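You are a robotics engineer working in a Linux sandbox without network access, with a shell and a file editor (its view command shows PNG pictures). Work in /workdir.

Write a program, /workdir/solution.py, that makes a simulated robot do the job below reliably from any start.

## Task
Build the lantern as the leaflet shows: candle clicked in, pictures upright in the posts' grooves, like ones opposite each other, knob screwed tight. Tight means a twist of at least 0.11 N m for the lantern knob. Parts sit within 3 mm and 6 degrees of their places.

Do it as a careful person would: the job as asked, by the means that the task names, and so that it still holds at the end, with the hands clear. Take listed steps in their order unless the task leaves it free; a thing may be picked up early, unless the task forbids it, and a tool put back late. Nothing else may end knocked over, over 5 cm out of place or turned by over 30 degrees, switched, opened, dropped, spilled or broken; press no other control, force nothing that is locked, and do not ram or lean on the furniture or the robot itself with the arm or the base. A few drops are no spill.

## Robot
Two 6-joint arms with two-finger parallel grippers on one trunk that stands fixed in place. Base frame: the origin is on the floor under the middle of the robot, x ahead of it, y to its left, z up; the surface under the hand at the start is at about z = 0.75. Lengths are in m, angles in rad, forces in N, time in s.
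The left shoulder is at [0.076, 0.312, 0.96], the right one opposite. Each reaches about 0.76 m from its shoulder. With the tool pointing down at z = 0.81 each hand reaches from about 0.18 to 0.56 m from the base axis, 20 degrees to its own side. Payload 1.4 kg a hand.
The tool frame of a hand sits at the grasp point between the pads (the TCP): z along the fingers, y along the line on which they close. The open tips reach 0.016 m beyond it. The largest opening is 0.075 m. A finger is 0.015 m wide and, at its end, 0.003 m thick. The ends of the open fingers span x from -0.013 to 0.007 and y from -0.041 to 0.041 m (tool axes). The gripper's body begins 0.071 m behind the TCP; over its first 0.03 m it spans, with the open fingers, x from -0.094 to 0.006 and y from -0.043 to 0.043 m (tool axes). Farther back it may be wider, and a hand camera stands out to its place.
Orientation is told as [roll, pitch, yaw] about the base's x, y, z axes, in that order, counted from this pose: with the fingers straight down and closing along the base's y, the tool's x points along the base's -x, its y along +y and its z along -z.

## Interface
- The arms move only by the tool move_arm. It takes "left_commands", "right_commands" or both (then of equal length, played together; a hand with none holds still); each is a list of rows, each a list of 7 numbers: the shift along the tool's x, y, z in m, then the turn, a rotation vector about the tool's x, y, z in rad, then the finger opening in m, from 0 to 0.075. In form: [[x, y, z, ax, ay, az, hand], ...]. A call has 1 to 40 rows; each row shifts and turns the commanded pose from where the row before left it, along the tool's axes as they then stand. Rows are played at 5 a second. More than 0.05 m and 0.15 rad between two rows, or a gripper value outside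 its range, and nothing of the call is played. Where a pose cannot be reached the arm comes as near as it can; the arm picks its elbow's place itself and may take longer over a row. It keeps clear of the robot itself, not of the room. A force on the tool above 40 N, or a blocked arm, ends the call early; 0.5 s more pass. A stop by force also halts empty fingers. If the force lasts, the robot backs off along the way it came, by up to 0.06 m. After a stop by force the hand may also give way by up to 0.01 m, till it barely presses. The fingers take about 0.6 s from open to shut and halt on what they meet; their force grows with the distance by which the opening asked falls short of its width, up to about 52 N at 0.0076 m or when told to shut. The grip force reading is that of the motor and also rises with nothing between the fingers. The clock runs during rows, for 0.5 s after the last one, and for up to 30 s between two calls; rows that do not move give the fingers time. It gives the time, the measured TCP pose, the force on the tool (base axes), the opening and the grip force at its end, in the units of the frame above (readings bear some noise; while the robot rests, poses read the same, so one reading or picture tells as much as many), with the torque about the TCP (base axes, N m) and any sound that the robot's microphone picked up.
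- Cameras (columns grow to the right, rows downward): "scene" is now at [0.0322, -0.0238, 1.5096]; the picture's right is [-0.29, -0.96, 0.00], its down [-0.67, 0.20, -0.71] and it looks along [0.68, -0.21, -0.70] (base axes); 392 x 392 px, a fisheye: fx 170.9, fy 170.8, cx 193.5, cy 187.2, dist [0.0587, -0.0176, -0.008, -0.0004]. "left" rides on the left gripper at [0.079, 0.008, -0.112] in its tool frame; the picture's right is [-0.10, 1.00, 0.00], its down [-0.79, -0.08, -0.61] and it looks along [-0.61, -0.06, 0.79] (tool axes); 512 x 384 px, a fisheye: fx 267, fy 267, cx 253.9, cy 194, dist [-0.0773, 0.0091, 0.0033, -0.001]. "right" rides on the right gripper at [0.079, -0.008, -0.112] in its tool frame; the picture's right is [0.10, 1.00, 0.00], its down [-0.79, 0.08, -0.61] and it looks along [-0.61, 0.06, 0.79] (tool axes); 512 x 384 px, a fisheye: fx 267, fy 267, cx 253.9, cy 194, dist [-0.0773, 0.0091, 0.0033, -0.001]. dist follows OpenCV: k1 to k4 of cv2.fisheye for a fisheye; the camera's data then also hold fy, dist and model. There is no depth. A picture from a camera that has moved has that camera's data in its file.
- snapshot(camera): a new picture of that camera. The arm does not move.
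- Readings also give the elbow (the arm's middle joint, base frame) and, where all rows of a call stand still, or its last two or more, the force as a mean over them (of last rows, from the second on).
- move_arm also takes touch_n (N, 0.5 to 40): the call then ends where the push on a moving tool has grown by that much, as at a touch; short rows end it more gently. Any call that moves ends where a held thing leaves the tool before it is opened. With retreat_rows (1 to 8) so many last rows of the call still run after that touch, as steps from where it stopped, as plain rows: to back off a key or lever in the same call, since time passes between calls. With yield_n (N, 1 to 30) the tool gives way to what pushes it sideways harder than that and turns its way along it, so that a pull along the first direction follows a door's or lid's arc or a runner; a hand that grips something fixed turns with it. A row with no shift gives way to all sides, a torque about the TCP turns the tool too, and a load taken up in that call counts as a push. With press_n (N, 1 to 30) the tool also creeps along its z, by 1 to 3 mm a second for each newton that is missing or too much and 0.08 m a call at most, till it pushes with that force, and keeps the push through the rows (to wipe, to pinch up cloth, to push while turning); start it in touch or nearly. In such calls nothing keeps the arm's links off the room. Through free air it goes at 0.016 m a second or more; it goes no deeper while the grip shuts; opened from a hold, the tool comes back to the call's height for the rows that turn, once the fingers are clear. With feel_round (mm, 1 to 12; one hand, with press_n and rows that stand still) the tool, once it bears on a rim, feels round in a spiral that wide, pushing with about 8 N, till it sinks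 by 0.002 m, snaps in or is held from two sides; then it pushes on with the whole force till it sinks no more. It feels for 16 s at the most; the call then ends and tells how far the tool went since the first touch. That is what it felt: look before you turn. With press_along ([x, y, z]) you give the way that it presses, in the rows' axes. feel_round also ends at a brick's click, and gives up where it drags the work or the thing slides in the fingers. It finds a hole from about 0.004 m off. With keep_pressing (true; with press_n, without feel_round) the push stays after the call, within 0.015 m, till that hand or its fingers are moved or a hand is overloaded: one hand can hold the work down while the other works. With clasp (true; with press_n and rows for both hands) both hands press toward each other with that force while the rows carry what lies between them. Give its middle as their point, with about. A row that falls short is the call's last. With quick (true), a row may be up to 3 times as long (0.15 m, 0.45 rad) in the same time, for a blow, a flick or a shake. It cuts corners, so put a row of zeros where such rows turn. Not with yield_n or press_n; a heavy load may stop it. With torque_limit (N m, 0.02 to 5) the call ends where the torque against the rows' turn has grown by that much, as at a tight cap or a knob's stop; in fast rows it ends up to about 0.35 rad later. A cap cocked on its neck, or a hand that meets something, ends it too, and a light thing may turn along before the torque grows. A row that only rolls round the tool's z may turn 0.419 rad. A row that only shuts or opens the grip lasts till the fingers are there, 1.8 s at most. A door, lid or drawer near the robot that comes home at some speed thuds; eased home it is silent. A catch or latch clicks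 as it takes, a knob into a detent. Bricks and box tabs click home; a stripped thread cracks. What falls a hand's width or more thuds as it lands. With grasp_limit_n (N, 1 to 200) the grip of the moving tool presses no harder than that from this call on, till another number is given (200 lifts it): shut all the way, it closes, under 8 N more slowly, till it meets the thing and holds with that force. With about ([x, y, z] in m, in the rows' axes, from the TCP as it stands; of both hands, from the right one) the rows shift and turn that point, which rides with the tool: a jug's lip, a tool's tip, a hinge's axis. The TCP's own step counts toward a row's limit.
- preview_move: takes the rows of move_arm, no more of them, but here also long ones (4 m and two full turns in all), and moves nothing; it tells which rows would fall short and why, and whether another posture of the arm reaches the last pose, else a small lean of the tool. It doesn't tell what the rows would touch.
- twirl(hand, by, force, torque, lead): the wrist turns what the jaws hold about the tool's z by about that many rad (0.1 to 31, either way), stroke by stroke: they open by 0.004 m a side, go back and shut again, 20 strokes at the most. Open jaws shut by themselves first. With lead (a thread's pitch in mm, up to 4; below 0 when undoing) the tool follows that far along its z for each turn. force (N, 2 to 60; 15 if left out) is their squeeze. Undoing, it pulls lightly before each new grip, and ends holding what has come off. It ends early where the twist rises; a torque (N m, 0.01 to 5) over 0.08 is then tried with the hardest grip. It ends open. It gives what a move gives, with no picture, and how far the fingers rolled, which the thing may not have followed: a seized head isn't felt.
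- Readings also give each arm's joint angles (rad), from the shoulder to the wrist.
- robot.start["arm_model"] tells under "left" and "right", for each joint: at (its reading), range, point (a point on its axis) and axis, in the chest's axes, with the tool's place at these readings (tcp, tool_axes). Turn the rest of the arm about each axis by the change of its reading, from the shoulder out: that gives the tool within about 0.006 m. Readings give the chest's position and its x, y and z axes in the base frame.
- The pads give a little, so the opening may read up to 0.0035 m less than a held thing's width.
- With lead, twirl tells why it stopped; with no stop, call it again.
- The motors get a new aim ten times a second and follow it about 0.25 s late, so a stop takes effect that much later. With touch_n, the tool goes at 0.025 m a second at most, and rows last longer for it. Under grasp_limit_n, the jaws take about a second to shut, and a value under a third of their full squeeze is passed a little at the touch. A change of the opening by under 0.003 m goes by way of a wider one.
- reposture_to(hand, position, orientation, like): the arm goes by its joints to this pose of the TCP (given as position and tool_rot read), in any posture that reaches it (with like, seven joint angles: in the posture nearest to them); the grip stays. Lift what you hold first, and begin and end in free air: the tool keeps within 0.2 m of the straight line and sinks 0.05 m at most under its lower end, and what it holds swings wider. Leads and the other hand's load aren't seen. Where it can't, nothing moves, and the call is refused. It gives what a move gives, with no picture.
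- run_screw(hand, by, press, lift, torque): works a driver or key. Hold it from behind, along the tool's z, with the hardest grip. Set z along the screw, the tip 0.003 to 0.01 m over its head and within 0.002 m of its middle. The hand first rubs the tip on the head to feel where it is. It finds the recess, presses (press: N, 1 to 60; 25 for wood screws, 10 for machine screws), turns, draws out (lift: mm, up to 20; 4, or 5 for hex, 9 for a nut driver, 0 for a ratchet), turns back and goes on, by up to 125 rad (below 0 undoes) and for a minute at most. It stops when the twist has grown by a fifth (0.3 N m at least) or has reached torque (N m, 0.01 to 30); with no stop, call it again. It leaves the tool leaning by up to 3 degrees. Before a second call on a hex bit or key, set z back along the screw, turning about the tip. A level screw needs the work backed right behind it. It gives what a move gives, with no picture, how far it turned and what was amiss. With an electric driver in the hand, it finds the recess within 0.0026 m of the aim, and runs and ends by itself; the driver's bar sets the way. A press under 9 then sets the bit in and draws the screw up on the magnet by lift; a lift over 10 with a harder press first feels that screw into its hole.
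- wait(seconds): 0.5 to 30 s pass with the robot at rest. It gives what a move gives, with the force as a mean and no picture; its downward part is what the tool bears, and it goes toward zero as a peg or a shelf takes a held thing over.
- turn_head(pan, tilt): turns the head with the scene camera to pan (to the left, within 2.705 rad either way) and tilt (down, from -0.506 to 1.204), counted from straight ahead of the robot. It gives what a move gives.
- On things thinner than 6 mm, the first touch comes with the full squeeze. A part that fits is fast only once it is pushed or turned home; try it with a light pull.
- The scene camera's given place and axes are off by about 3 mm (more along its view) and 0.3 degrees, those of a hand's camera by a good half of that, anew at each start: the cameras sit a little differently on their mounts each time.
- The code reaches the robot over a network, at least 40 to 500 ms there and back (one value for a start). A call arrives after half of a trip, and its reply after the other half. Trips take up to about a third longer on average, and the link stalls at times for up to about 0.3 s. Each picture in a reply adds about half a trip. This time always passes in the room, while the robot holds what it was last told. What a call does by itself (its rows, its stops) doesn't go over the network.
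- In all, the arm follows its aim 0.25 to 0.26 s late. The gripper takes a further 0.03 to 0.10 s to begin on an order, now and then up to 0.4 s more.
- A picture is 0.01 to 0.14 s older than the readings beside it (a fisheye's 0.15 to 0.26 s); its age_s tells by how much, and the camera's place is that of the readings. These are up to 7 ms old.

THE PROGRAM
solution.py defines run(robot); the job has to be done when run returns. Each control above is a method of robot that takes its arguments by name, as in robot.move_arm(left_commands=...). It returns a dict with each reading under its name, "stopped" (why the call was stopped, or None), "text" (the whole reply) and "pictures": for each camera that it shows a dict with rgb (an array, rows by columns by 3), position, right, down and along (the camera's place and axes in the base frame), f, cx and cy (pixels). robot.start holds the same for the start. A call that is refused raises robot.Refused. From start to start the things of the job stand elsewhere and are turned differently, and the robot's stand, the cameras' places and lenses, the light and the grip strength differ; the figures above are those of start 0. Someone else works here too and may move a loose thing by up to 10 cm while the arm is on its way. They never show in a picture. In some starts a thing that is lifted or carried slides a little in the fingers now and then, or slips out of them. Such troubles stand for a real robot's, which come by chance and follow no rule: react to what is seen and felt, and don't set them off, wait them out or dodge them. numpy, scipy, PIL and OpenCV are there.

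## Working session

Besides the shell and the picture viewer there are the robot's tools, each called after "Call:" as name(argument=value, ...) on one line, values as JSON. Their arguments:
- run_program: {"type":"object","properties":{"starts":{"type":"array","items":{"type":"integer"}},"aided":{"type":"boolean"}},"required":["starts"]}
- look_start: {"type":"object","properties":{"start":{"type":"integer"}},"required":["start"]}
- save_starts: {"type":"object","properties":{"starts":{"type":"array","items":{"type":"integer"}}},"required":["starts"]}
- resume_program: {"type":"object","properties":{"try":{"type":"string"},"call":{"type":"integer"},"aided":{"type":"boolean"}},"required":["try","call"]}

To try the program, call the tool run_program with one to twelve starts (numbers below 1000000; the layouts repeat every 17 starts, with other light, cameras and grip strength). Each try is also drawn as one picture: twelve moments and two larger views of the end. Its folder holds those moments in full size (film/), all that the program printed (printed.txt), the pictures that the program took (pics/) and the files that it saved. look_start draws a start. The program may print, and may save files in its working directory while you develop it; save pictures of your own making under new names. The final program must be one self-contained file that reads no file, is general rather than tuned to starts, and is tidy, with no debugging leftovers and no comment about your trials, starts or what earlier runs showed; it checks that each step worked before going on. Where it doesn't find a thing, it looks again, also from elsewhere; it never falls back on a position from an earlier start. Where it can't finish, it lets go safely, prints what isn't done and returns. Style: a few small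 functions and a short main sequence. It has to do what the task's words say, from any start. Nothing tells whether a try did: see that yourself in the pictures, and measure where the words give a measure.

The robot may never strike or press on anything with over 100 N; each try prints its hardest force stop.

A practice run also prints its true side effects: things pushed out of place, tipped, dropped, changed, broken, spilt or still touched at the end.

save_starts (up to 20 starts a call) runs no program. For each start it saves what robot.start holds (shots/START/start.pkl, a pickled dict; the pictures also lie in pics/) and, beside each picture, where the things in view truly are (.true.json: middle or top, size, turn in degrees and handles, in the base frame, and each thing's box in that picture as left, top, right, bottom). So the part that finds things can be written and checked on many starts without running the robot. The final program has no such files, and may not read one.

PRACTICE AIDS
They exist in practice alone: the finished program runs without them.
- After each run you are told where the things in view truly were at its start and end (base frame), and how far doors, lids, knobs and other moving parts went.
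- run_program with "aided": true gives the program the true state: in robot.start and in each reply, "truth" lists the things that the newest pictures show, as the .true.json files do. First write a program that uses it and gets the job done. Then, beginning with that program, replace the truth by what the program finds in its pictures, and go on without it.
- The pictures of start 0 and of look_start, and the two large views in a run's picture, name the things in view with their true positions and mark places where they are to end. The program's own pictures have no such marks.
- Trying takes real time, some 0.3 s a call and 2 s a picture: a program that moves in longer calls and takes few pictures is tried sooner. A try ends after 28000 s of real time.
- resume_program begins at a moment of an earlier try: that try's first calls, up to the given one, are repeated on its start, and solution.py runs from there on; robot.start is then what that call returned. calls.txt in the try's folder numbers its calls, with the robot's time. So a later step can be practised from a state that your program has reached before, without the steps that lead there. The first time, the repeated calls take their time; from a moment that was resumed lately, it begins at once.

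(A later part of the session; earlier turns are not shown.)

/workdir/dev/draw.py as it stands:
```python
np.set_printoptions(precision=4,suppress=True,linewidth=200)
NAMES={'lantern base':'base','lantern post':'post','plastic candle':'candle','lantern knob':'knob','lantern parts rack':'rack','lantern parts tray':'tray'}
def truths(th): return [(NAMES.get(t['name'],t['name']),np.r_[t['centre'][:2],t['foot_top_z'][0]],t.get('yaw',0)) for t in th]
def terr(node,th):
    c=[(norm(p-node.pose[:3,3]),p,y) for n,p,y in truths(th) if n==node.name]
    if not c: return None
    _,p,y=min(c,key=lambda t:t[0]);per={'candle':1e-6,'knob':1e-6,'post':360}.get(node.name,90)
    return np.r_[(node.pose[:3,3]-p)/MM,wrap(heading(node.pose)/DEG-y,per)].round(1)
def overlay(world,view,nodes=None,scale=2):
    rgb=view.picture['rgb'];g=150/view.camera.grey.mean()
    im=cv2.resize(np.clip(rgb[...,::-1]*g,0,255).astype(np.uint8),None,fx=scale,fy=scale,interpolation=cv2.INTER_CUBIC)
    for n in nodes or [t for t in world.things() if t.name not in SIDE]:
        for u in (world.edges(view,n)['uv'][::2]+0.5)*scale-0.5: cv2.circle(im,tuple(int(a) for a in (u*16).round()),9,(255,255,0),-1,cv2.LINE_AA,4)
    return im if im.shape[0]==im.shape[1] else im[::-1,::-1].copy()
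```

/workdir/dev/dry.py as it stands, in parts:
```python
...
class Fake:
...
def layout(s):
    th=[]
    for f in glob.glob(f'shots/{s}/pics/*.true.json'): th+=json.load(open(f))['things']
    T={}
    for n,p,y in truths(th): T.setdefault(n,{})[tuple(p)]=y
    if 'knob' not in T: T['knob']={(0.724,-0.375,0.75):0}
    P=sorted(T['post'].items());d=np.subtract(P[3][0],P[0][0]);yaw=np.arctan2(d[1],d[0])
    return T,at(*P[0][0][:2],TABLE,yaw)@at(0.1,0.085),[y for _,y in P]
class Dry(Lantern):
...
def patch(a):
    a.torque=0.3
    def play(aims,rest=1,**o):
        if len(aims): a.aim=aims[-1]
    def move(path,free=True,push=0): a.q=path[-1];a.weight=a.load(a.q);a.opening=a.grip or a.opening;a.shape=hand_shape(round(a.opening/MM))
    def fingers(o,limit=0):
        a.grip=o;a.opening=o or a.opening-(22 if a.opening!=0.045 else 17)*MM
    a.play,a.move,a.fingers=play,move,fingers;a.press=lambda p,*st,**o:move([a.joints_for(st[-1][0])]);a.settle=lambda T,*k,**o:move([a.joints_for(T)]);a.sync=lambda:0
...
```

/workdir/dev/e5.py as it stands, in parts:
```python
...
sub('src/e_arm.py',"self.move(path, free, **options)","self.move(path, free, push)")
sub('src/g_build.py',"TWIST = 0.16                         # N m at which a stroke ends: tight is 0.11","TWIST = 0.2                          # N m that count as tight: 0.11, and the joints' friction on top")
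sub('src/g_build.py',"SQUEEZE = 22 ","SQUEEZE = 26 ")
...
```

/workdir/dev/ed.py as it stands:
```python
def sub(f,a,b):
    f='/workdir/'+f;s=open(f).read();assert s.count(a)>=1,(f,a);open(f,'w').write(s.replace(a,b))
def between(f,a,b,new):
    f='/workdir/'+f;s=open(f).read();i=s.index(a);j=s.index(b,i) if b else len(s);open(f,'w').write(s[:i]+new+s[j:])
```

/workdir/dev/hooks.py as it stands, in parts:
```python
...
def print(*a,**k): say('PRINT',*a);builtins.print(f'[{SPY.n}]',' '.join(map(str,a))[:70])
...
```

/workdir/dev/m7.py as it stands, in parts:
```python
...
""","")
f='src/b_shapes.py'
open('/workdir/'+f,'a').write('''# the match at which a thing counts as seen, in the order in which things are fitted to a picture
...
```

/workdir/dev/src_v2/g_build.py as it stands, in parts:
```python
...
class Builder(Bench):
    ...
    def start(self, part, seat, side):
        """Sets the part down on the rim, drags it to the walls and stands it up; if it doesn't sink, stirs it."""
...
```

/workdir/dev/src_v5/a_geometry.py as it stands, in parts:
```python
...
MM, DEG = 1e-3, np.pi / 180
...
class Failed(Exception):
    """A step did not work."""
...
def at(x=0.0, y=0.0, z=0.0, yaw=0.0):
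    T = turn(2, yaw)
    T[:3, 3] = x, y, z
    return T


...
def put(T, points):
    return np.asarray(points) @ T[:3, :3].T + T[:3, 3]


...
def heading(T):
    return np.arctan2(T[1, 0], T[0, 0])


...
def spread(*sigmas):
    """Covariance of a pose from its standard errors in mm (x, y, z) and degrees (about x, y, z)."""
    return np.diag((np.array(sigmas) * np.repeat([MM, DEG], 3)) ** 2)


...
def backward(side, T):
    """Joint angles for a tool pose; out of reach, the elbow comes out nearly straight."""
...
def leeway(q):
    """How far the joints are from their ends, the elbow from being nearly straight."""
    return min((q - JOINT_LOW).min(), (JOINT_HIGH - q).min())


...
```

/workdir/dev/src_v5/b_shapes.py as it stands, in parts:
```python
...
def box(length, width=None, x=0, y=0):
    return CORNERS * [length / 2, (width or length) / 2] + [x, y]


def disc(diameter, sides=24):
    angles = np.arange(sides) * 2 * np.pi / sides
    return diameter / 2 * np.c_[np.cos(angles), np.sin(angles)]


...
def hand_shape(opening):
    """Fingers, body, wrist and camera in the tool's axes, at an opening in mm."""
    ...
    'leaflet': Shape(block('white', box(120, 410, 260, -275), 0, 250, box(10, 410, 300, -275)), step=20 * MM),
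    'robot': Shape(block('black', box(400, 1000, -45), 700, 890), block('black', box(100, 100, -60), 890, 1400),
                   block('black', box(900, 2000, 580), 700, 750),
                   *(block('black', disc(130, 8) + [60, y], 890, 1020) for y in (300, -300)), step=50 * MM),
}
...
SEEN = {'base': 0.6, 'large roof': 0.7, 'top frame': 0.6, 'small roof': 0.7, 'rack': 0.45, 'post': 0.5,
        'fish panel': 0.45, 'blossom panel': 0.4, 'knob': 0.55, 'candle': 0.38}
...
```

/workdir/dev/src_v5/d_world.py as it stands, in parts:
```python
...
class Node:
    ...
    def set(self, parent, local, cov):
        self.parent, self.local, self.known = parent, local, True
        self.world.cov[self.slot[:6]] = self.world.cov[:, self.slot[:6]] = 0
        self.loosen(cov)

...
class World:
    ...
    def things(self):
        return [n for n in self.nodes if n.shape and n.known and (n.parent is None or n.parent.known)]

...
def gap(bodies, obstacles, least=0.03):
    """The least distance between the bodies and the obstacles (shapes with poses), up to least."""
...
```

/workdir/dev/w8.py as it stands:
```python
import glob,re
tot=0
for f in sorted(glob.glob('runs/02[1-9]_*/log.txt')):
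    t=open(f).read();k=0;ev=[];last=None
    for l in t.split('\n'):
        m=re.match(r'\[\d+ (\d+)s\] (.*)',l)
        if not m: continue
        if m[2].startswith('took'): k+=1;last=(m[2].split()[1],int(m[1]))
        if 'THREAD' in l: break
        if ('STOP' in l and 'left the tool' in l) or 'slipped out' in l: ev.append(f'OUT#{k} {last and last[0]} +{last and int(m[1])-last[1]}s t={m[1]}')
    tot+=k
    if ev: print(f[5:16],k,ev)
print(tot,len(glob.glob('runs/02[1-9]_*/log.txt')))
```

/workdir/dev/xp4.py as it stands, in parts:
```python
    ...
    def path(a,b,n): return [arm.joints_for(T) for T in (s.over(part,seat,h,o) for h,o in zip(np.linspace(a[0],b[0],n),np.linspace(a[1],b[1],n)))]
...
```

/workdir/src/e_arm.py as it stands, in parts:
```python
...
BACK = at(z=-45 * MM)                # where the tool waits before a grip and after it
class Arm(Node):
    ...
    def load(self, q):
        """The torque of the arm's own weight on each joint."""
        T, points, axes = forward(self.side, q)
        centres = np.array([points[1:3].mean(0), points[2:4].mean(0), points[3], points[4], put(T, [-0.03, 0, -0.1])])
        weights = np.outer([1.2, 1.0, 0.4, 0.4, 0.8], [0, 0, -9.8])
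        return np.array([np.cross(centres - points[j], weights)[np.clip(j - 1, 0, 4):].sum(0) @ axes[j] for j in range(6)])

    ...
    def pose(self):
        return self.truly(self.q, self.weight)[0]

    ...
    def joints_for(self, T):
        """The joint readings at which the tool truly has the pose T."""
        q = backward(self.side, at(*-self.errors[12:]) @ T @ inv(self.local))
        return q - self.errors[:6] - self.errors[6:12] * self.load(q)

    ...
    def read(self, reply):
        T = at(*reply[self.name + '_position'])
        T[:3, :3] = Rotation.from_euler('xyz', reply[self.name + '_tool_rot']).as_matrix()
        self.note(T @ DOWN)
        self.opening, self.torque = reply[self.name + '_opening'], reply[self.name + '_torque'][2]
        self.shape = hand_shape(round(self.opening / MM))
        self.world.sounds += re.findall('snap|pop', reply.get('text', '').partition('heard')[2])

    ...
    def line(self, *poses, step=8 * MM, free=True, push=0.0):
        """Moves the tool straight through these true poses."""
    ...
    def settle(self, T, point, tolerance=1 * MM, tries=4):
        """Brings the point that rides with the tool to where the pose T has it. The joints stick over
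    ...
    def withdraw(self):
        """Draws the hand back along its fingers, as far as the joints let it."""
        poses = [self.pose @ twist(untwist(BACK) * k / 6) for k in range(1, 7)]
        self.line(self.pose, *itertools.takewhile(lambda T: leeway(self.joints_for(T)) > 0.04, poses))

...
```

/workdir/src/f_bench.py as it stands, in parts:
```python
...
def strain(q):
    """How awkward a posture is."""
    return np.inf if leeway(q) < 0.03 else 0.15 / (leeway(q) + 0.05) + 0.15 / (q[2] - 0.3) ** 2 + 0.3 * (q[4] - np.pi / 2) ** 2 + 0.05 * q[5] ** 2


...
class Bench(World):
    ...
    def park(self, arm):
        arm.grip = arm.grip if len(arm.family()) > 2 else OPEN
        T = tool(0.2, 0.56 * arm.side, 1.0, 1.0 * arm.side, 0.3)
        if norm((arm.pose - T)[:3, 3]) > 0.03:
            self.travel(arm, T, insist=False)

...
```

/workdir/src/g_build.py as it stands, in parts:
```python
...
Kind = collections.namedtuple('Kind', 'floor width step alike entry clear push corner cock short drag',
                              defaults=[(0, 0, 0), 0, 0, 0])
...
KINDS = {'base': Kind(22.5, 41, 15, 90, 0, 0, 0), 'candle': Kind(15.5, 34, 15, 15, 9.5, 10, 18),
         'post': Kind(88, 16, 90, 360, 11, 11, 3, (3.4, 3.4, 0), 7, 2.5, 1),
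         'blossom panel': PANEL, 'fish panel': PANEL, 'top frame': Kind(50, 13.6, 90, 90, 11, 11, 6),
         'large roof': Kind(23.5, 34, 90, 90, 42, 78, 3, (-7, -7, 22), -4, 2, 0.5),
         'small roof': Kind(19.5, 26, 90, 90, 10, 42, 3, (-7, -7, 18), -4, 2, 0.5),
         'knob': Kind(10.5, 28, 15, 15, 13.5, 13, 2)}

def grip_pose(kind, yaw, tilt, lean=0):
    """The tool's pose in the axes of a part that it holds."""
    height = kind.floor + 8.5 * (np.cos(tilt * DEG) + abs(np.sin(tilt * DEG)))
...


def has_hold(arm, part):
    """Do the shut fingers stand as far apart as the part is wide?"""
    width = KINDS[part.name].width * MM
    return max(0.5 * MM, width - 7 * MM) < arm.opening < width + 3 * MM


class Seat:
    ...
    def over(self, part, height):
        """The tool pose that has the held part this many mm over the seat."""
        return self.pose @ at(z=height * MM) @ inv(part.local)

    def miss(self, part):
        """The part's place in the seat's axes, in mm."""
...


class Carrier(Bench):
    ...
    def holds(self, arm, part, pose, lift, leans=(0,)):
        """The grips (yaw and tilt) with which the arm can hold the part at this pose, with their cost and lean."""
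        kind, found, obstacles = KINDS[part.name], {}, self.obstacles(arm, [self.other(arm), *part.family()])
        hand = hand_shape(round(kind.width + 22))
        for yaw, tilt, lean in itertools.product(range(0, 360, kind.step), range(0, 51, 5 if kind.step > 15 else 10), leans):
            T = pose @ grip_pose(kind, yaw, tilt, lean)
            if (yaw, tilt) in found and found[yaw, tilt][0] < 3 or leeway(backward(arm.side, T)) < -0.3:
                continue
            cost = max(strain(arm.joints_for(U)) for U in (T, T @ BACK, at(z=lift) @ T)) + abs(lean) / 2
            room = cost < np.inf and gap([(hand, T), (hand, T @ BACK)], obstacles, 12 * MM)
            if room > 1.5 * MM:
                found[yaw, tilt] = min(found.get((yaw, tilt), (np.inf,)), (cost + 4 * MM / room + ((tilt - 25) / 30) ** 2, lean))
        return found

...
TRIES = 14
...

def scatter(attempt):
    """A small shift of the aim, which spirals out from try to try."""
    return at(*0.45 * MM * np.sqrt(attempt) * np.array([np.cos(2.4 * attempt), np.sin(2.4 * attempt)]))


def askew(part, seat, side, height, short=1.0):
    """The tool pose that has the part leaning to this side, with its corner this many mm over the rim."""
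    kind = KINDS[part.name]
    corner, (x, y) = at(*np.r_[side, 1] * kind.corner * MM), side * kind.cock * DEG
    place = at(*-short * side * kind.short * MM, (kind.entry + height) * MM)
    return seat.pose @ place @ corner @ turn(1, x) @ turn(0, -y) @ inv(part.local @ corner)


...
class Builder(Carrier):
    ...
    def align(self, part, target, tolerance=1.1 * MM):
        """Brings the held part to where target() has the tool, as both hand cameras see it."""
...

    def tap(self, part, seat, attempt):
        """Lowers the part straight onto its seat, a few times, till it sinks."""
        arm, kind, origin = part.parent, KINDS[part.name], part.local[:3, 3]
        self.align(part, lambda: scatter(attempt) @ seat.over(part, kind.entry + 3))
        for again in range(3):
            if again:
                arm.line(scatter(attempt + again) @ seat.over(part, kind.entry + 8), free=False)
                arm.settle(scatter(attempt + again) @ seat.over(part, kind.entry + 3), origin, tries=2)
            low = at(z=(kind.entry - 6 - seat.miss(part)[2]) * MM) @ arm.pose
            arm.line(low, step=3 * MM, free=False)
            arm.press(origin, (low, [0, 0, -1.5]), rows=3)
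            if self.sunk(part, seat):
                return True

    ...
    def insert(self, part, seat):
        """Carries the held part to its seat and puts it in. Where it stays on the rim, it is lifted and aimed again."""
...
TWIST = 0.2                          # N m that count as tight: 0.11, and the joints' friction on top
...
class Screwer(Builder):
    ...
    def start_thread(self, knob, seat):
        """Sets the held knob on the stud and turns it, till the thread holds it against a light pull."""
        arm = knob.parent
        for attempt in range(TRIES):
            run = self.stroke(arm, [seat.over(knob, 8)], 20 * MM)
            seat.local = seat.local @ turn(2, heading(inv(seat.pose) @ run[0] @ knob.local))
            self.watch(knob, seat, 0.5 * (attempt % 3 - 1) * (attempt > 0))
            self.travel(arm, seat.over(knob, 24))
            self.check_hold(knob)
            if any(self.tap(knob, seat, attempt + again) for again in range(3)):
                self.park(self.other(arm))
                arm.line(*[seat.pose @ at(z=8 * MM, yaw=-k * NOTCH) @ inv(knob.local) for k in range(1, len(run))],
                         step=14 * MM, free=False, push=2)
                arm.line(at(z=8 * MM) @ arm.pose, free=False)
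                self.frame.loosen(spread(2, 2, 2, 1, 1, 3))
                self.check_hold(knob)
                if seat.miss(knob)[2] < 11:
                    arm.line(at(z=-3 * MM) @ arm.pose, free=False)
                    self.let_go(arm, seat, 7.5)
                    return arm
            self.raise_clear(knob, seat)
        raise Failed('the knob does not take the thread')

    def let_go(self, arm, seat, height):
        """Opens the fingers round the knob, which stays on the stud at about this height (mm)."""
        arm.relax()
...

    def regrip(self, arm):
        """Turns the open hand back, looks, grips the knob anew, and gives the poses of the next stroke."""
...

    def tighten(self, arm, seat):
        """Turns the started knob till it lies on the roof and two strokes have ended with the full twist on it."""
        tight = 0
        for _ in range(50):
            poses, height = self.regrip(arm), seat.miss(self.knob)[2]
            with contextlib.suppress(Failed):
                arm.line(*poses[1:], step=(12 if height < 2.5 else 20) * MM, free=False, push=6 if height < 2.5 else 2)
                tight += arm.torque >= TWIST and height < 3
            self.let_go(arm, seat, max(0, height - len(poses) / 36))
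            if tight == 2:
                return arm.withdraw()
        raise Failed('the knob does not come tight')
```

```bash
cd /workdir; cat > /tmp/e1.py <<'EOF'
import sys
sys.path.insert(0,'dev')
from ed import *
g='src/g_build.py'
sub(g,"'top frame': Kind(50, 13.6, 90, 90, 11, 11, 6)","'top frame': Kind(50, 13.6, 90, 90, 11.5, 15, 6)")
sub(g,"'knob': Kind(10.5, 28, 15, 15, 13.5, 13, 2)","'knob': Kind(10.5, 28, 15, 15, 13.5, 14, 2)")
between(g,"def scatter(attempt):","def askew(",'''def scatter(attempt, pitch=0.45):
    """A small shift of the aim, which spirals out from try to try, by steps of about the pitch (mm)."""
    return at(*pitch * MM * np.sqrt(attempt % TRIES) * np.array([np.cos(2.4 * attempt), np.sin(2.4 * attempt)]))


''')
print(open('dev/ed.py').read())
EOF
python3 /tmp/e1.py; grep -n -A8 "^def scatter" src/g_build.py; python3 dev/w8.py | tail -20; cat dev/dry.py
```

```text
def sub(f,a,b):
    f='/workdir/'+f;s=open(f).read();assert s.count(a)>=1,(f,a);open(f,'w').write(s.replace(a,b))
def between(f,a,b,new):
    f='/workdir/'+f;s=open(f).read();i=s.index(a);j=s.index(b,i) if b else len(s);open(f,'w').write(s[:i]+new+s[j:])

170:def scatter(attempt, pitch=0.45):
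171-    """A small shift of the aim, which spirals out from try to try, by steps of about the pitch (mm)."""
172-    return at(*pitch * MM * np.sqrt(attempt % TRIES) * np.array([np.cos(2.4 * attempt), np.sin(2.4 * attempt)]))
173-
174-
175-def askew(part, seat, side, height, short=1.0):
176-    """The tool pose that has the part leaning to this side, with its corner this many mm over the rim."""
177-    kind = KINDS[part.name]
178-    corner, (x, y) = at(*np.r_[side, 1] * kind.corner * MM), side * kind.cock * DEG
021_start3/ 9 ['OUT#2 candle +8s t=132']
025_start2/ 0 ['OUT#0 None +Nones t=549']
027_start29 14 ['OUT#0 None +Nones t=203']
027_start39 15 ['OUT#11 top +20s t=894']
028_start47 15 ['OUT#11 top +9s t=928']
029_start56 5 ['OUT#1 base +4s t=209', 'OUT#5 post +10s t=491']
540 63
from core import *
import json
class Refused(Exception): pass
class Fake:
    Refused=Refused
    def turn_head(s,**k): pass
def layout(s):
    th=[]
    for f in glob.glob(f'shots/{s}/pics/*.true.json'): th+=json.load(open(f))['things']
    T={}
    for n,p,y in truths(th): T.setdefault(n,{})[tuple(p)]=y
    if 'knob' not in T: T['knob']={(0.724,-0.375,0.75):0}
    P=sorted(T['post'].items());d=np.subtract(P[3][0],P[0][0]);yaw=np.arctan2(d[1],d[0])
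    return T,at(*P[0][0][:2],TABLE,yaw)@at(0.1,0.085),[y for _,y in P]
class Dry(Lantern):
    def look(s,arm):
        v=type('V',(),{})();v.seen={t:True for t in s.things()};s.looks+=1;return v
    def plan(s,part,pose):
        r=super().plan(part,pose);s.last=r;return r
    def take(s,part,seat):
        p=part.pose;super().take(part,seat);c,arm,g,l,_=s.last;z=(p@l)[:3,2];y=lambda T:round(heading(T@DOWN)/DEG-0)
        print(f' {part.name[:5]}:{arm.name[0]}{c:.1f} t{np.arccos(-g[2,2])/DEG:.0f} {y(p@g)}>{y(seat.pose@g)}',end='')
    def recover(s,part,seat): raise Failed('give up')
    def stroke(s,arm,holds,*a):
        r=super().stroke(arm,holds,*a);s.st=f'{len(r)*10-10}t{np.arccos(-r[0][2,2])/DEG:.0f}';return r
    def start_thread(s,k,seat):
        s.stroke(k.parent,[seat.over(k,8)],0.02);print(' first',s.st,end='');m=seat.miss;seat.miss=lambda p:np.zeros(3);return super().start_thread(k,seat)
    def tighten(s,k,seat): super().tighten(k,seat);print(' then',s.st,end='')
    def push_home(s,part,seat,k): s.sounds=['snap'];super().push_home(part,seat,k);return True
    def in_grooves(s,part,seat): super().in_grooves(part,seat);return True
    def face(s,arm,point,*a,**k):
        v=super().face(arm,point,*a,**k);print(f'/{norm(arm.camera.pose[:3,3]-point)*100:.0f}',end='');return v
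def patch(a):
    a.torque=0.3
    def play(aims,rest=1,**o):
        if len(aims): a.aim=aims[-1]
    def move(path,free=True,push=0): a.q=path[-1];a.weight=a.load(a.q);a.opening=a.grip or a.opening;a.shape=hand_shape(round(a.opening/MM))
    def fingers(o,limit=0):
        a.grip=o;a.opening=o or a.opening-(22 if a.opening!=0.045 else 17)*MM
    a.play,a.move,a.fingers=play,move,fingers;a.press=lambda p,*st,**o:move([a.joints_for(st[-1][0])]);a.settle=lambda T,*k,**o:move([a.joints_for(T)]);a.sync=lambda:0
for s in map(int,sys.argv[1:]):
    rb=Fake();rb.start=pickle.load(open(f'shots/{s}/start.pkl','rb'));b=Dry(rb);b.looks=0;T,R,yaws=layout(s);t0=time.time()
    for a in b.arms: patch(a);b.park(a);a.sighted=True
    Z=spread(0,0,0,0,0,0);b.rack.set(None,R,Z);b.edge=R[0,3]-0.21;b.leaflet.set(None,at(*R[:3,3]),Z)
    for i,(post,panel) in enumerate(zip(b.posts,b.panels)):
        post.set(b.rack,at(0.052*i-0.1,-0.085,0.008,yaws[i]*DEG-heading(R)),Z);panel.set(b.rack,at(0.052*i-0.102,0.04,0.006,np.pi/2),Z)
    for p in(b.base,b.frame,b.large,b.small,b.knob,b.candle):
        (q,y),=list(T[p.name].items())[:1];p.set(None,at(*q,y*DEG),Z)
    print(s,end=':')
    try:
        b.place_base();print(' @',b.base.pose[:2,3].round(2),round(wrap(heading(b.base.pose)/DEG,90)),round(b.awkwardness(b.base.pose),1),end='')
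        b.insert_candle();b.insert_posts();b.insert_panels();b.put_on_top();b.screw_knob();b.clear_hands()
    except Failed as e: print('  FAILED',e,end='')
    print(f' [{time.time()-t0:.0f}s {b.looks}]',flush=True)
```

```bash
cd /workdir; cat > /tmp/e2.py <<'EOF'
import sys
sys.path.insert(0,'dev')
from ed import *
g='src/g_build.py'
between(g,"    def tap(self, part, seat, attempt):","            low = at(z=(kind.entry - 6",'''    def tap(self, part, seat, attempt):
        """Lowers the part straight onto its seat, at three spots, till it sinks."""
        def hover(spot, height=3):
            return scatter(3 * attempt + spot, 1.0) @ seat.over(part, kind.clear + height)

        arm, kind, origin = part.parent, KINDS[part.name], part.local[:3, 3]
        self.align(part, lambda: hover(0))
        for spot in range(3):
            if spot:
                arm.line(hover(spot, 6), free=False)
                arm.settle(hover(spot), origin, tries=2)
''')
sub(g,"if any(self.tap(knob, seat, attempt + again) for again in range(3)):","if any(self.tap(knob, seat, 2 * attempt + again) for again in range(3)):")
between(g,"    def tighten(self, arm, seat):",None,'''    def tighten(self, arm, seat):
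        """Turns the started knob. Once it is down on the roof, it goes bit by bit, till the full twist has stayed on it twice running."""
        tight = 0
        for _ in range(50):
            poses, height = self.regrip(arm), seat.miss(self.knob)[2]
            with contextlib.suppress(Failed):
                if height > 2.5:
                    arm.line(*poses[1:], step=20 * MM, free=False, push=2)
                for k in range(1, len(poses) - 2, 3):
                    if height <= 2.5 and tight < 2:
                        arm.line(*poses[k:k + 3], step=12 * MM, free=False, push=6)
                        tight = tight + 1 if arm.torque >= TWIST else 0
            self.let_go(arm, seat, max(0, height - len(poses) / 36))
            if tight == 2:
                return arm.withdraw()
        raise Failed('the knob does not come tight')
''')
sub(g,'''            if (yaw, tilt) in found and found[yaw, tilt][0] < 3 or leeway(backward(arm.side, T)) < -0.3:
''','''            if (yaw, tilt) in found and found[yaw, tilt][0] < 3 or leeway(backward(arm.side, T)) < -0.3 or near_trunk(T):
''')
sub(g,'''def has_hold(arm, part):''','''def near_trunk(T):
    """Would the robot refuse this tool pose, for having the hand's body low and close to its trunk?"""
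    return T[2, 3] < 0.84 and put(T, np.c_[box(100, 120, -44), [-70] * 4] * MM)[:, 0].min() < 0.171


def has_hold(arm, part):''')
sub(g,"range(0, 51, 5 if kind.step > 15 else 10), leans)","range(0, 51, 5) if kind.step > 15 else range(-10, 51, 10), leans)")
b='src/b_shapes.py'
sub(b,"box(400, 1000, -45), 700, 890)","box(400, 1000, -52), 700, 890)")
sub(b,"disc(130, 8) + [60, y]","disc(110, 8) + [60, y]")
EOF
python3 /tmp/e2.py; python3 dev/build.py; (python3 dev/dry.py 15 4 0 1 2 3 5 6 > /tmp/d1.txt 2>&1 & python3 dev/dry.py 7 8 9 10 11 12 13 14 16 > /tmp/d2.txt 2>&1; wait); cat /tmp/d1.txt /tmp/d2.txt | cut -c1-700
```

```text
1604 lines
15: base:r1.2 t20 12>85 @ [ 0.28 -0.09] -20 0.7 candl:l2.0 t10 -4>-65/34 post:l1.5 t30 0>-20/34 post:l1.3 t30 0>-20/34 post:l1.4 t25 0>-20/37 post:l1.3 t25 0>-20/31 bloss:l1.5 t25 -90>-20/28 bloss:l2.0 t30 -90>-20/31 fish :l1.6 t25 -90>-110/31 fish :l2.3 t35 -90>-110/31 top f:r1.4 t20 1>70/34 large:r1.2 t25 1>70/31 small:r1.3 t25 9>70/31 knob:r4.8 t10 8>160the hand cannot turn the knob
the hand cannot turn the knob
the hand cannot turn the knob
the hand cannot turn the knob
the hand cannot turn the knob
  FAILED the knob is not in its place [26s 150]
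4: candl:l2.6 t30 -46>45 base:r1.1 t30 35>40 @ [0.34 0.01] 10 0.7 candl:l1.3 t30 45>-50/31 post:l1.3 t30 7>-80/37 post:l1.2 t25 7>-80/34 post:l1.3 t25 7>-80/37 post:l1.2 t25 7>-80/37 bloss:l1.7 t25 -83>-80/28 bloss:l1.6 t25 -83>-80/28 fish :l1.7 t25 -83>10/31 fish :l2.1 t30 -83>10/31 top f:r1.5 t25 89>10/31 large:r1.4 t30 -1>10/31 small:r1.4 t30 -11>10/31 knob:r4.8 t50 115>55 first 140t50/28 then 140t15 [45s 161]
0: base:r1.6 t30 36>45 @ [ 0.41 -0.01] 0 1.4 candl:l1.4 t20 -29>-45/31 post:l1.6 t30 0>0/31 post:l1.6 t35 0>0/31 post:l1.5 t30 0>0/31 post:l1.2 t25 0>0/31 bloss:l2.4 t35 -90>0/31 bloss:l7.8 t25 -90>0/31 fish :l3.2 t35 -90>-90/28 fish :l3.4 t25 -90>-90/28 top f:r1.4 t30 -3>0/28 large:r1.8 t35 -4>0/34 small:r1.6 t35 -3>0/34 knob:r1.4 t30 -19>30 first 120t30/28 then 120t20 [25s 156]
1: base:r1.1 t20 64>65 @ [0.28 0.01] -10 0.5 candl:l1.5 t20 -90>-55/34 post:l1.2 t25 -1>-10/34 post:l1.2 t25 -1>-10/34 post:l1.3 t25 -1>-10/34 post:l1.2 t25 -1>-10/31 bloss:l1.8 t25 -91>-10/31 bloss:l1.7 t25 -91>-10/28 fish :l1.7 t25 -91>-100/31 fish :l1.9 t25 -91>-100/31 top f:r1.4 t20 13>80/31 large:r1.3 t25 0>80/34 small:r1.3 t25 0>80/34 knob:r1.6 t30 -86>80 first 150t30/31 then 150t5 [26s 156]
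2: base:r1.2 t20 12>65 @ [ 0.31 -0.11] -10 1.2 candl:r1.4 t30 20>50/31 post:l1.9 t35 -3>-100/34 post:l1.4 t30 -3>-100/34 post:l1.5 t30 -3>-100/37 post:l1.4 t30 -3>-100/37 bloss:l1.6 t30 -93>-100/28 bloss:l2.7 t40 -93>-100/28 fish :r3.2 t30 87>-10/34 fish :l1.8 t30 -93>-10/28 top f:r1.3 t25 10>80/31 large:r1.4 t30 0>80/31 small:r1.4 t30 0>80/31 knob:r1.7 t20 -64>35 first 150t20/31 then 150t0 [28s 156]
3: base:r1.1 t20 19>35 @ [ 0.36 -0.07] -10 1.0 candl:l1.5 t30 -59>-40/31 post:l1.7 t35 -2>-10/34 post:l1.6 t35 -2>-10/31 post:l1.5 t30 -2>-10/34 post:l1.3 t25 -2>-10/37 bloss:l1.7 t30 -92>-10/28 bloss:l3.1 t35 -92>-10/31 fish :l1.8 t30 -92>-100/31 fish :l2.9 t40 -92>-100/28 top f:r1.3 t25 1>80/31 large:r1.4 t30 1>80/31 small:r1.5 t30 1>80/31 knob:r1.3 t30 -31>50 first 150t30/28 then 150t5 [27s 156]
5: base:r1.2 t20 18>55 @ [ 0.28 -0.14] -20 1.2 candl:l3.8 t50 -100>-65/28 post:l2.0 t35 -3>-110/34 post:l1.4 t30 -93>-20/31 post:l1.5 t30 -93>-110/34 post:l1.3 t25 -93>-110/34 bloss:l1.7 t30 -93>-110/28 bloss:l3.0 t40 -93>-110/28 fish :r3.0 t30 87>-20/37 fish :l1.7 t30 -93>-20/28 top f:r1.6 t15 0>70/31 large:r1.3 t25 0>70/31 small:r1.3 t25 0>70/31 knob:r1.5 t30 -14>40 first 150t30/28 then 150t0 [29s 156]
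6: candl:l2.9 t30 -47>30 base:r1.5 t30 28>15 @ [ 0.38 -0.06] 0 1.1 candl:l1.3 t30 30>-45/31 post:l1.9 t35 -3>-90/34 post:l1.3 t30 -3>-90/34 post:l1.4 t30 -3>-90/37 post:l1.4 t30 -3>-90/31 bloss:l1.7 t30 -93>-90/28 bloss:l4.9 t35 -93>-90/28 fish :l1.9 t30 -93>0/31 fish :l3.2 t40 -93>0/31 top f:r1.3 t25 1>0/31 large:r1.4 t30 1>0/31 small:r1.5 t30 1>0/31 knob:r1.3 t30 -19>30 first 140t30/28 then 150t5 [40s 161]
7: base:l1.1 t30 -65>-60 @ [ 0.31 -0.05] 0 0.8 candl:l2.2 t10 -131>-60/31 post:l1.4 t30 0>-90/34 post:l1.2 t25 0>-90/34 post:l1.3 t25 0>-90/37 post:l1.2 t25 0>-90/40 bloss:l1.5 t25 -90>-90/31 bloss:l2.0 t30 -90>-90/28 fish :l1.7 t25 -90>0/28 fish :l2.5 t35 -90>0/31 top f:r1.3 t25 0>0/31 large:r2.2 t25 106>0/31 small:r1.4 t30 0>0/31 knob:r3.1 t50 0>45 first 140t50/25 then 150t0 [29s 156]
8: base:l1.1 t30 -40>-45 @ [ 0.41 -0.  ] 0 1.3 candl:l1.9 t40 -5>-30/28 post:l1.5 t30 -3>0/34 post:l1.5 t35 -3>0/31 post:l1.4 t30 -3>0/31 post:l1.2 t25 -3>0/31 bloss:l2.5 t30 -93>0/31 bloss:l7.7 t20 -93>0/28 fish :l3.0 t35 -93>-90/28 fish :l3.5 t20 -93>-90/28 top f:r1.4 t30 -2>0/28 large:r1.7 t35 -2>0/34 small:r1.7 t35 -2>0/34 knob:r1.4 t30 -13>30 first 120t30/28 then 120t20 [26s 156]
9: top f:l2.6 t25 -30>0 base:r1.5 t30 23>75 @ [ 0.36 -0.01] 0 0.6 candl:l1.4 t20 -59>-45/31 post:l1.5 t30 0>-90/34 post:l1.2 t25 0>-90/34 post:l1.3 t25 0>-90/34 post:l1.3 t25 0>-90/37 bloss:l2.1 t30 -90>-90/28 bloss:l3.5 t25 -90>-90/34 fish :l2.1 t30 -90>0/31 fish :l1.9 t25 -90>0/28 top f:l1.4 t30 0>-90/31 large:r1.6 t30 0>0/31 small:r1.5 t30 0>0/31 knob:r1.4 t30 23>30 first 140t30/31 then 140t15 [33s 161]
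10: knob:l2.7 t30 -30>30 base:r1.9 t40 33>45 @ [0.38 0.01] 0 0.9 candl:l1.4 t20 -20>-45/31 post:l1.3 t30 2>0/31 post:l1.4 t30 2>0/31 post:l1.4 t30 2>0/34 post:l1.2 t25 2>0/31 bloss:l2.0 t30 -88>0/31 bloss:l4.1 t25 -88>0/28 fish :l2.2 t30 -88>-90/28 fish :l2.0 t25 -88>-90/31 top f:r1.4 t30 2>0/28 large:r1.6 t30 4>0/31 small:r1.6 t30 4>0/31 knob:l1.3 t30 30>-30 first 140t30/31 then 140t15 [42s 161]
11: base:l1.4 t30 -25>-45 @ [0.38 0.  ] 0 0.8 candl:l1.5 t30 -1>-30/31 post:l1.4 t30 -1>0/34 post:l1.4 t30 -1>0/31 post:l1.4 t30 -1>0/34 post:l1.2 t25 -1>0/31 bloss:l2.1 t30 -91>0/31 bloss:l4.5 t20 -91>0/28 fish :l2.2 t30 -91>-90/28 fish :l2.1 t25 -91>-90/34 top f:r1.4 t25 8>0/31 large:r1.6 t30 8>0/31 small:r1.6 t30 27>0/31 knob:r1.4 t30 -13>30 first 140t30/28 then 140t20 [25s 156]
12: base:r1.1 t20 10>65 @ [ 0.31 -0.06] -10 0.6 candl:r1.4 t30 30>50/31 post:l1.6 t30 1>-100/34 post:l1.3 t25 1>-100/34 post:l1.4 t25 1>-100/34 post:l1.3 t25 1>-100/34 bloss:l1.6 t25 -89>-100/31 bloss:l2.3 t30 -89>-100/31 fish :l1.6 t25 -89>-10/28 fish :l2.1 t30 -89>-10/28 top f:r1.3 t25 -5>80/31 large:r1.3 t30 -5>80/31 small:r1.3 t25 -12>80/31 knob:r1.4 t30 -16>50 first 150t30/28 then 150t0 [26s 156]
13: base:l1.1 t30 -34>-70 @ [ 0.32 -0.04] -10 0.6 candl:r1.6 t30 26>50/31 post:l1.4 t30 1>-10/34 post:l1.3 t30 2>-10/31 post:l1.3 t25 1>-10/34 post:l1.2 t25 1>-10/34 bloss:l1.5 t25 -89>-10/28 bloss:l2.1 t30 -89>-10/28 fish :l1.6 t25 -89>-100/34 fish :l2.1 t30 -89>-100/31 top f:r1.3 t25 7>80/31 large:r1.3 t30 7>80/31 small:r1.3 t30 7>80/31 knob:r1.7 t30 77>50 first 150t30/28 then 150t5 [27s 156]
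14: base:l1.2 t30 -38>-70 @ [ 0.31 -0.07] -10 0.6 candl:l2.3 t30 -9>-40/34 post:l1.6 t30 0>-100/34 post:l1.3 t25 0>-100/34 post:l1.4 t25 0>-100/37 post:l1.3 t25 0>-100/37 bloss:l1.6 t25 -90>-100/31 bloss:l2.3 t35 -90>-100/31 fish :l1.6 t25 -90>-10/28 fish :l2.3 t35 -90>-10/28 top f:r1.3 t25 0>80/31 large:r1.3 t30 0>80/31 small:r1.4 t30 0>80/31 knob:r1.3 t30 -17>50 first 150t30/28 then 150t0 [28s 156]
16: base:r1.2 t30 9>80 @ [ 0.31 -0.07] -10 0.6 candl:l2.1 t30 -86>-40/34 post:l1.5 t30 3>-100/34 post:l1.3 t25 3>-100/34 post:l1.4 t25 3>-100/37 post:l1.3 t25 3>-100/37 bloss:l1.5 t25 -87>-100/31 bloss:l2.2 t35 -87>-100/31 fish :l1.6 t25 -87>-10/28 fish :l2.2 t35 -87>-10/28 top f:r1.3 t25 5>80/31 large:r1.3 t25 3>80/31 small:r1.3 t30 3>80/31 knob:r1.3 t30 -25>50 first 150t30/28 then 150t0 [27s 156]
```

```bash
cd /workdir; sed -n '1,/^for s in map/p' dev/dry.py | sed '$d' > dev/drylib.py; cat >> dev/drylib.py <<'EOF'
def world(s):
    rb=Fake();rb.start=pickle.load(open(f'shots/{s}/start.pkl','rb'));b=Dry(rb);b.looks=0;T,R,yaws=layout(s)
    for a in b.arms: patch(a);b.park(a);a.sighted=True
    Z=spread(0,0,0,0,0,0);b.rack.set(None,R,Z);b.edge=R[0,3]-0.21;b.leaflet.set(None,at(*R[:3,3]),Z)
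    for i,(post,panel) in enumerate(zip(b.posts,b.panels)):
        post.set(b.rack,at(0.052*i-0.1,-0.085,0.008,yaws[i]*DEG-heading(R)),Z);panel.set(b.rack,at(0.052*i-0.102,0.04,0.006,np.pi/2),Z)
    for p in(b.base,b.frame,b.large,b.small,b.knob,b.candle):
        (q,y),=list(T[p.name].items())[:1];p.set(None,at(*q,y*DEG),Z)
    return b
EOF
cat > /tmp/k.py <<'EOF'
import sys;sys.path.insert(0,'dev')
from drylib import *
import core
b=world(15)
for t in b.things():
    if t.name in SEEN: print(t.name,t.pose[:3,3].round(3))
print(b.edge)
for p in (b.base,b.frame,b.large,b.small,b.candle): p.known=False
a=b.arms[1]
for k,v in sorted(b.holds(a,b.knob,b.knob.pose,0.025).items(),key=lambda kv:kv[1]): print(k,round(v[0],1),end='; ')
print()
for tilt in (-10,-5,0,5,10,20,30,40,50):
    print(tilt,[(yaw,round(max(strain(a.joints_for(U)) for U in (T,T@BACK)),1),int(near_trunk(T))) for yaw in range(0,360,15) for T in [b.knob.pose@grip_pose(KINDS['knob'],yaw,tilt)] if max(strain(a.joints_for(U)) for U in (T,T@BACK))<99])
EOF
python3 /tmp/k.py; cat dev/core.py | head -20
```

```text
rack [0.395 0.12  0.75 ]
base [ 0.418 -0.123  0.75 ]
candle [0.496 0.177 0.756]
top frame [ 0.32  -0.318  0.754]
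large roof [ 0.481 -0.323  0.754]
small roof [ 0.435 -0.476  0.754]
knob [ 0.22  -0.296  0.75 ]
post [0.295 0.035 0.758]
post [0.347 0.035 0.758]
post [0.399 0.035 0.758]
post [0.451 0.035 0.758]
blossom panel [0.293 0.16  0.756]
fish panel [0.345 0.16  0.756]
fish panel [0.397 0.16  0.756]
blossom panel [0.449 0.16  0.756]
0.18500000000000003
(315, -10) 2.0; (300, -10) 2.0; (330, -10) 2.0; (285, -10) 2.0; (345, -10) 2.0; (270, -10) 2.0; (0, -10) 2.0; (255, -10) 2.0; (345, 0) 2.1; (270, 0) 2.1; 
-10 [(0, np.float64(0.3), 0), (15, np.float64(0.4), 1), (30, np.float64(0.4), 1), (45, np.float64(0.5), 1), (60, np.float64(0.7), 1), (75, np.float64(1.0), 1), (180, np.float64(1.0), 1), (195, np.float64(0.7), 1), (210, np.float64(0.6), 1), (225, np.float64(0.4), 1), (240, np.float64(0.4), 1), (255, np.float64(0.3), 0), (270, np.float64(0.3), 0), (285, np.float64(0.3), 0), (300, np.float64(0.3), 0), (315, np.float64(0.3), 0), (330, np.float64(0.3), 0), (345, np.float64(0.3), 0)]
-5 [(0, np.float64(0.4), 0), (15, np.float64(0.4), 1), (30, np.float64(0.5), 1), (45, np.float64(0.6), 1), (60, np.float64(0.7), 1), (75, np.float64(0.9), 1), (180, np.float64(1.0), 1), (195, np.float64(0.7), 1), (210, np.float64(0.6), 1), (225, np.float64(0.5), 1), (240, np.float64(0.4), 1), (255, np.float64(0.4), 0), (270, np.float64(0.3), 0), (285, np.float64(0.3), 0), (300, np.float64(0.3), 0), (315, np.float64(0.3), 0), (330, np.float64(0.3), 0), (345, np.float64(0.3), 0)]
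0 [(0, np.float64(0.4), 1), (15, np.float64(0.4), 1), (30, np.float64(0.5), 1), (45, np.float64(0.6), 1), (60, np.float64(0.7), 1), (75, np.float64(1.3), 1), (180, np.float64(1.6), 1), (195, np.float64(0.7), 1), (210, np.float64(0.6), 1), (225, np.float64(0.5), 1), (240, np.float64(0.5), 1), (255, np.float64(0.4), 1), (270, np.float64(0.4), 0), (285, np.float64(0.4), 0), (300, np.float64(0.3), 0), (315, np.float64(0.3), 0), (330, np.float64(0.4), 0), (345, np.float64(0.4), 0)]
5 [(0, np.float64(0.5), 1), (15, np.float64(0.5), 1), (30, np.float64(0.6), 1), (45, np.float64(0.6), 1), (60, np.float64(0.7), 1), (195, np.float64(0.8), 1), (210, np.float64(0.6), 1), (225, np.float64(0.6), 1), (240, np.float64(0.5), 1), (255, np.float64(0.5), 1), (270, np.float64(0.4), 0), (285, np.float64(0.4), 0), (300, np.float64(0.4), 0), (315, np.float64(0.4), 0), (330, np.float64(0.4), 0), (345, np.float64(0.4), 0)]
10 [(0, np.float64(0.5), 1), (15, np.float64(0.6), 1), (30, np.float64(0.6), 1), (45, np.float64(0.6), 1), (60, np.float64(1.1), 1), (195, np.float64(1.3), 1), (210, np.float64(0.6), 1), (225, np.float64(0.6), 1), (240, np.float64(0.6), 1), (255, np.float64(0.5), 1), (270, np.float64(0.5), 1), (285, np.float64(0.5), 0), (300, np.float64(0.5), 0), (315, np.float64(0.5), 0), (330, np.float64(0.5), 0), (345, np.float64(0.5), 1)]
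20 [(0, np.float64(0.7), 1), (15, np.float64(0.7), 1), (30, np.float64(0.7), 1), (45, np.float64(1.0), 1), (210, np.float64(1.2), 1), (225, np.float64(0.6), 1), (240, np.float64(0.7), 1), (255, np.float64(0.7), 1), (270, np.float64(0.8), 1), (285, np.float64(0.9), 1), (300, np.float64(1.0), 0), (315, np.float64(1.0), 0), (330, np.float64(0.9), 1), (345, np.float64(0.8), 1)]
30 [(0, np.float64(1.0), 1), (15, np.float64(0.8), 1), (30, np.float64(1.1), 1), (225, np.float64(1.2), 1), (240, np.float64(0.8), 1), (255, np.float64(1.0), 1), (270, np.float64(1.6), 1), (345, np.float64(1.8), 1)]
40 [(0, np.float64(1.3), 1), (15, np.float64(1.3), 1), (240, np.float64(1.5), 1), (255, np.float64(1.2), 1)]
50 []
import os;os.environ['OMP_NUM_THREADS']=os.environ['OPENBLAS_NUM_THREADS']='1'
import cv2;cv2.setNumThreads(1)
import pickle,glob,time,sys
for _f in sorted(glob.glob('/workdir/src/[a-z]_*.py')): exec(compile(open(_f).read(),_f,'exec'))
exec(compile(open('/workdir/dev/draw.py').read(),'draw.py','exec'))
```

```bash
cd /workdir; python3 - <<'EOF'
import sys
sys.path.insert(0,'dev')
from ed import *
sub('src/g_build.py',"range(0, 51, 5) if kind.step > 15 else range(-10, 51, 10), leans)","range(0, 51, 5 if kind.step > 15 else 10), leans)")
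EOF
cat > /tmp/k.py <<'EOF'
import sys;sys.path.insert(0,'dev')
from drylib import *
b=world(15)
for p in (b.frame,b.large,b.small,b.candle): p.known=False
a=b.arms[1]
for tilt in (0,5,10):
  for yaw in range(255,361,15):
    T=b.knob.pose@grip_pose(KINDS['knob'],yaw,tilt)
    print(tilt,yaw,near_trunk(T),round(put(T, np.c_[box(100, 120, -44), [-70] * 4] * MM)[:, 0].min(),3),[(round(gap([(hand_shape(50),U)],[(b.body.shape,b.body.pose)],0.03)/MM)) for U in (T,T@BACK)])
EOF
python3 /tmp/k.py; python3 dev/dry.py 15 | cut -c300-
```

```text
0 255 True 0.168 [4, 29]
0 270 False 0.178 [4, 19]
0 285 False 0.19 [-1, -1]
0 300 False 0.205 [-9, -9]
0 315 False 0.204 [-9, -9]
0 330 False 0.189 [-3, -3]
0 345 False 0.177 [4, 16]
0 360 True 0.167 [4, 28]
5 255 True 0.164 [-6, 22]
5 270 False 0.172 [-6, 19]
5 285 False 0.184 [-10, -12]
5 300 False 0.198 [-18, -24]
5 315 False 0.197 [-21, -25]
5 330 False 0.183 [-12, -14]
5 345 False 0.171 [-6, 15]
5 360 True 0.163 [-6, 22]
10 255 True 0.16 [-17, 16]
10 270 True 0.167 [-17, 19]
10 285 False 0.178 [-17, -12]
10 300 False 0.192 [-21, -39]
10 315 False 0.191 [-20, -41]
10 330 False 0.177 [-17, -17]
10 345 True 0.166 [-17, 15]
10 360 True 0.159 [-17, 16]
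:r1.2 t25 1>70/31 small:r1.3 t25 9>70/31 knob:r4.9 t0 38>160 first 150t0/34 then 150t0 [27s 156]
```

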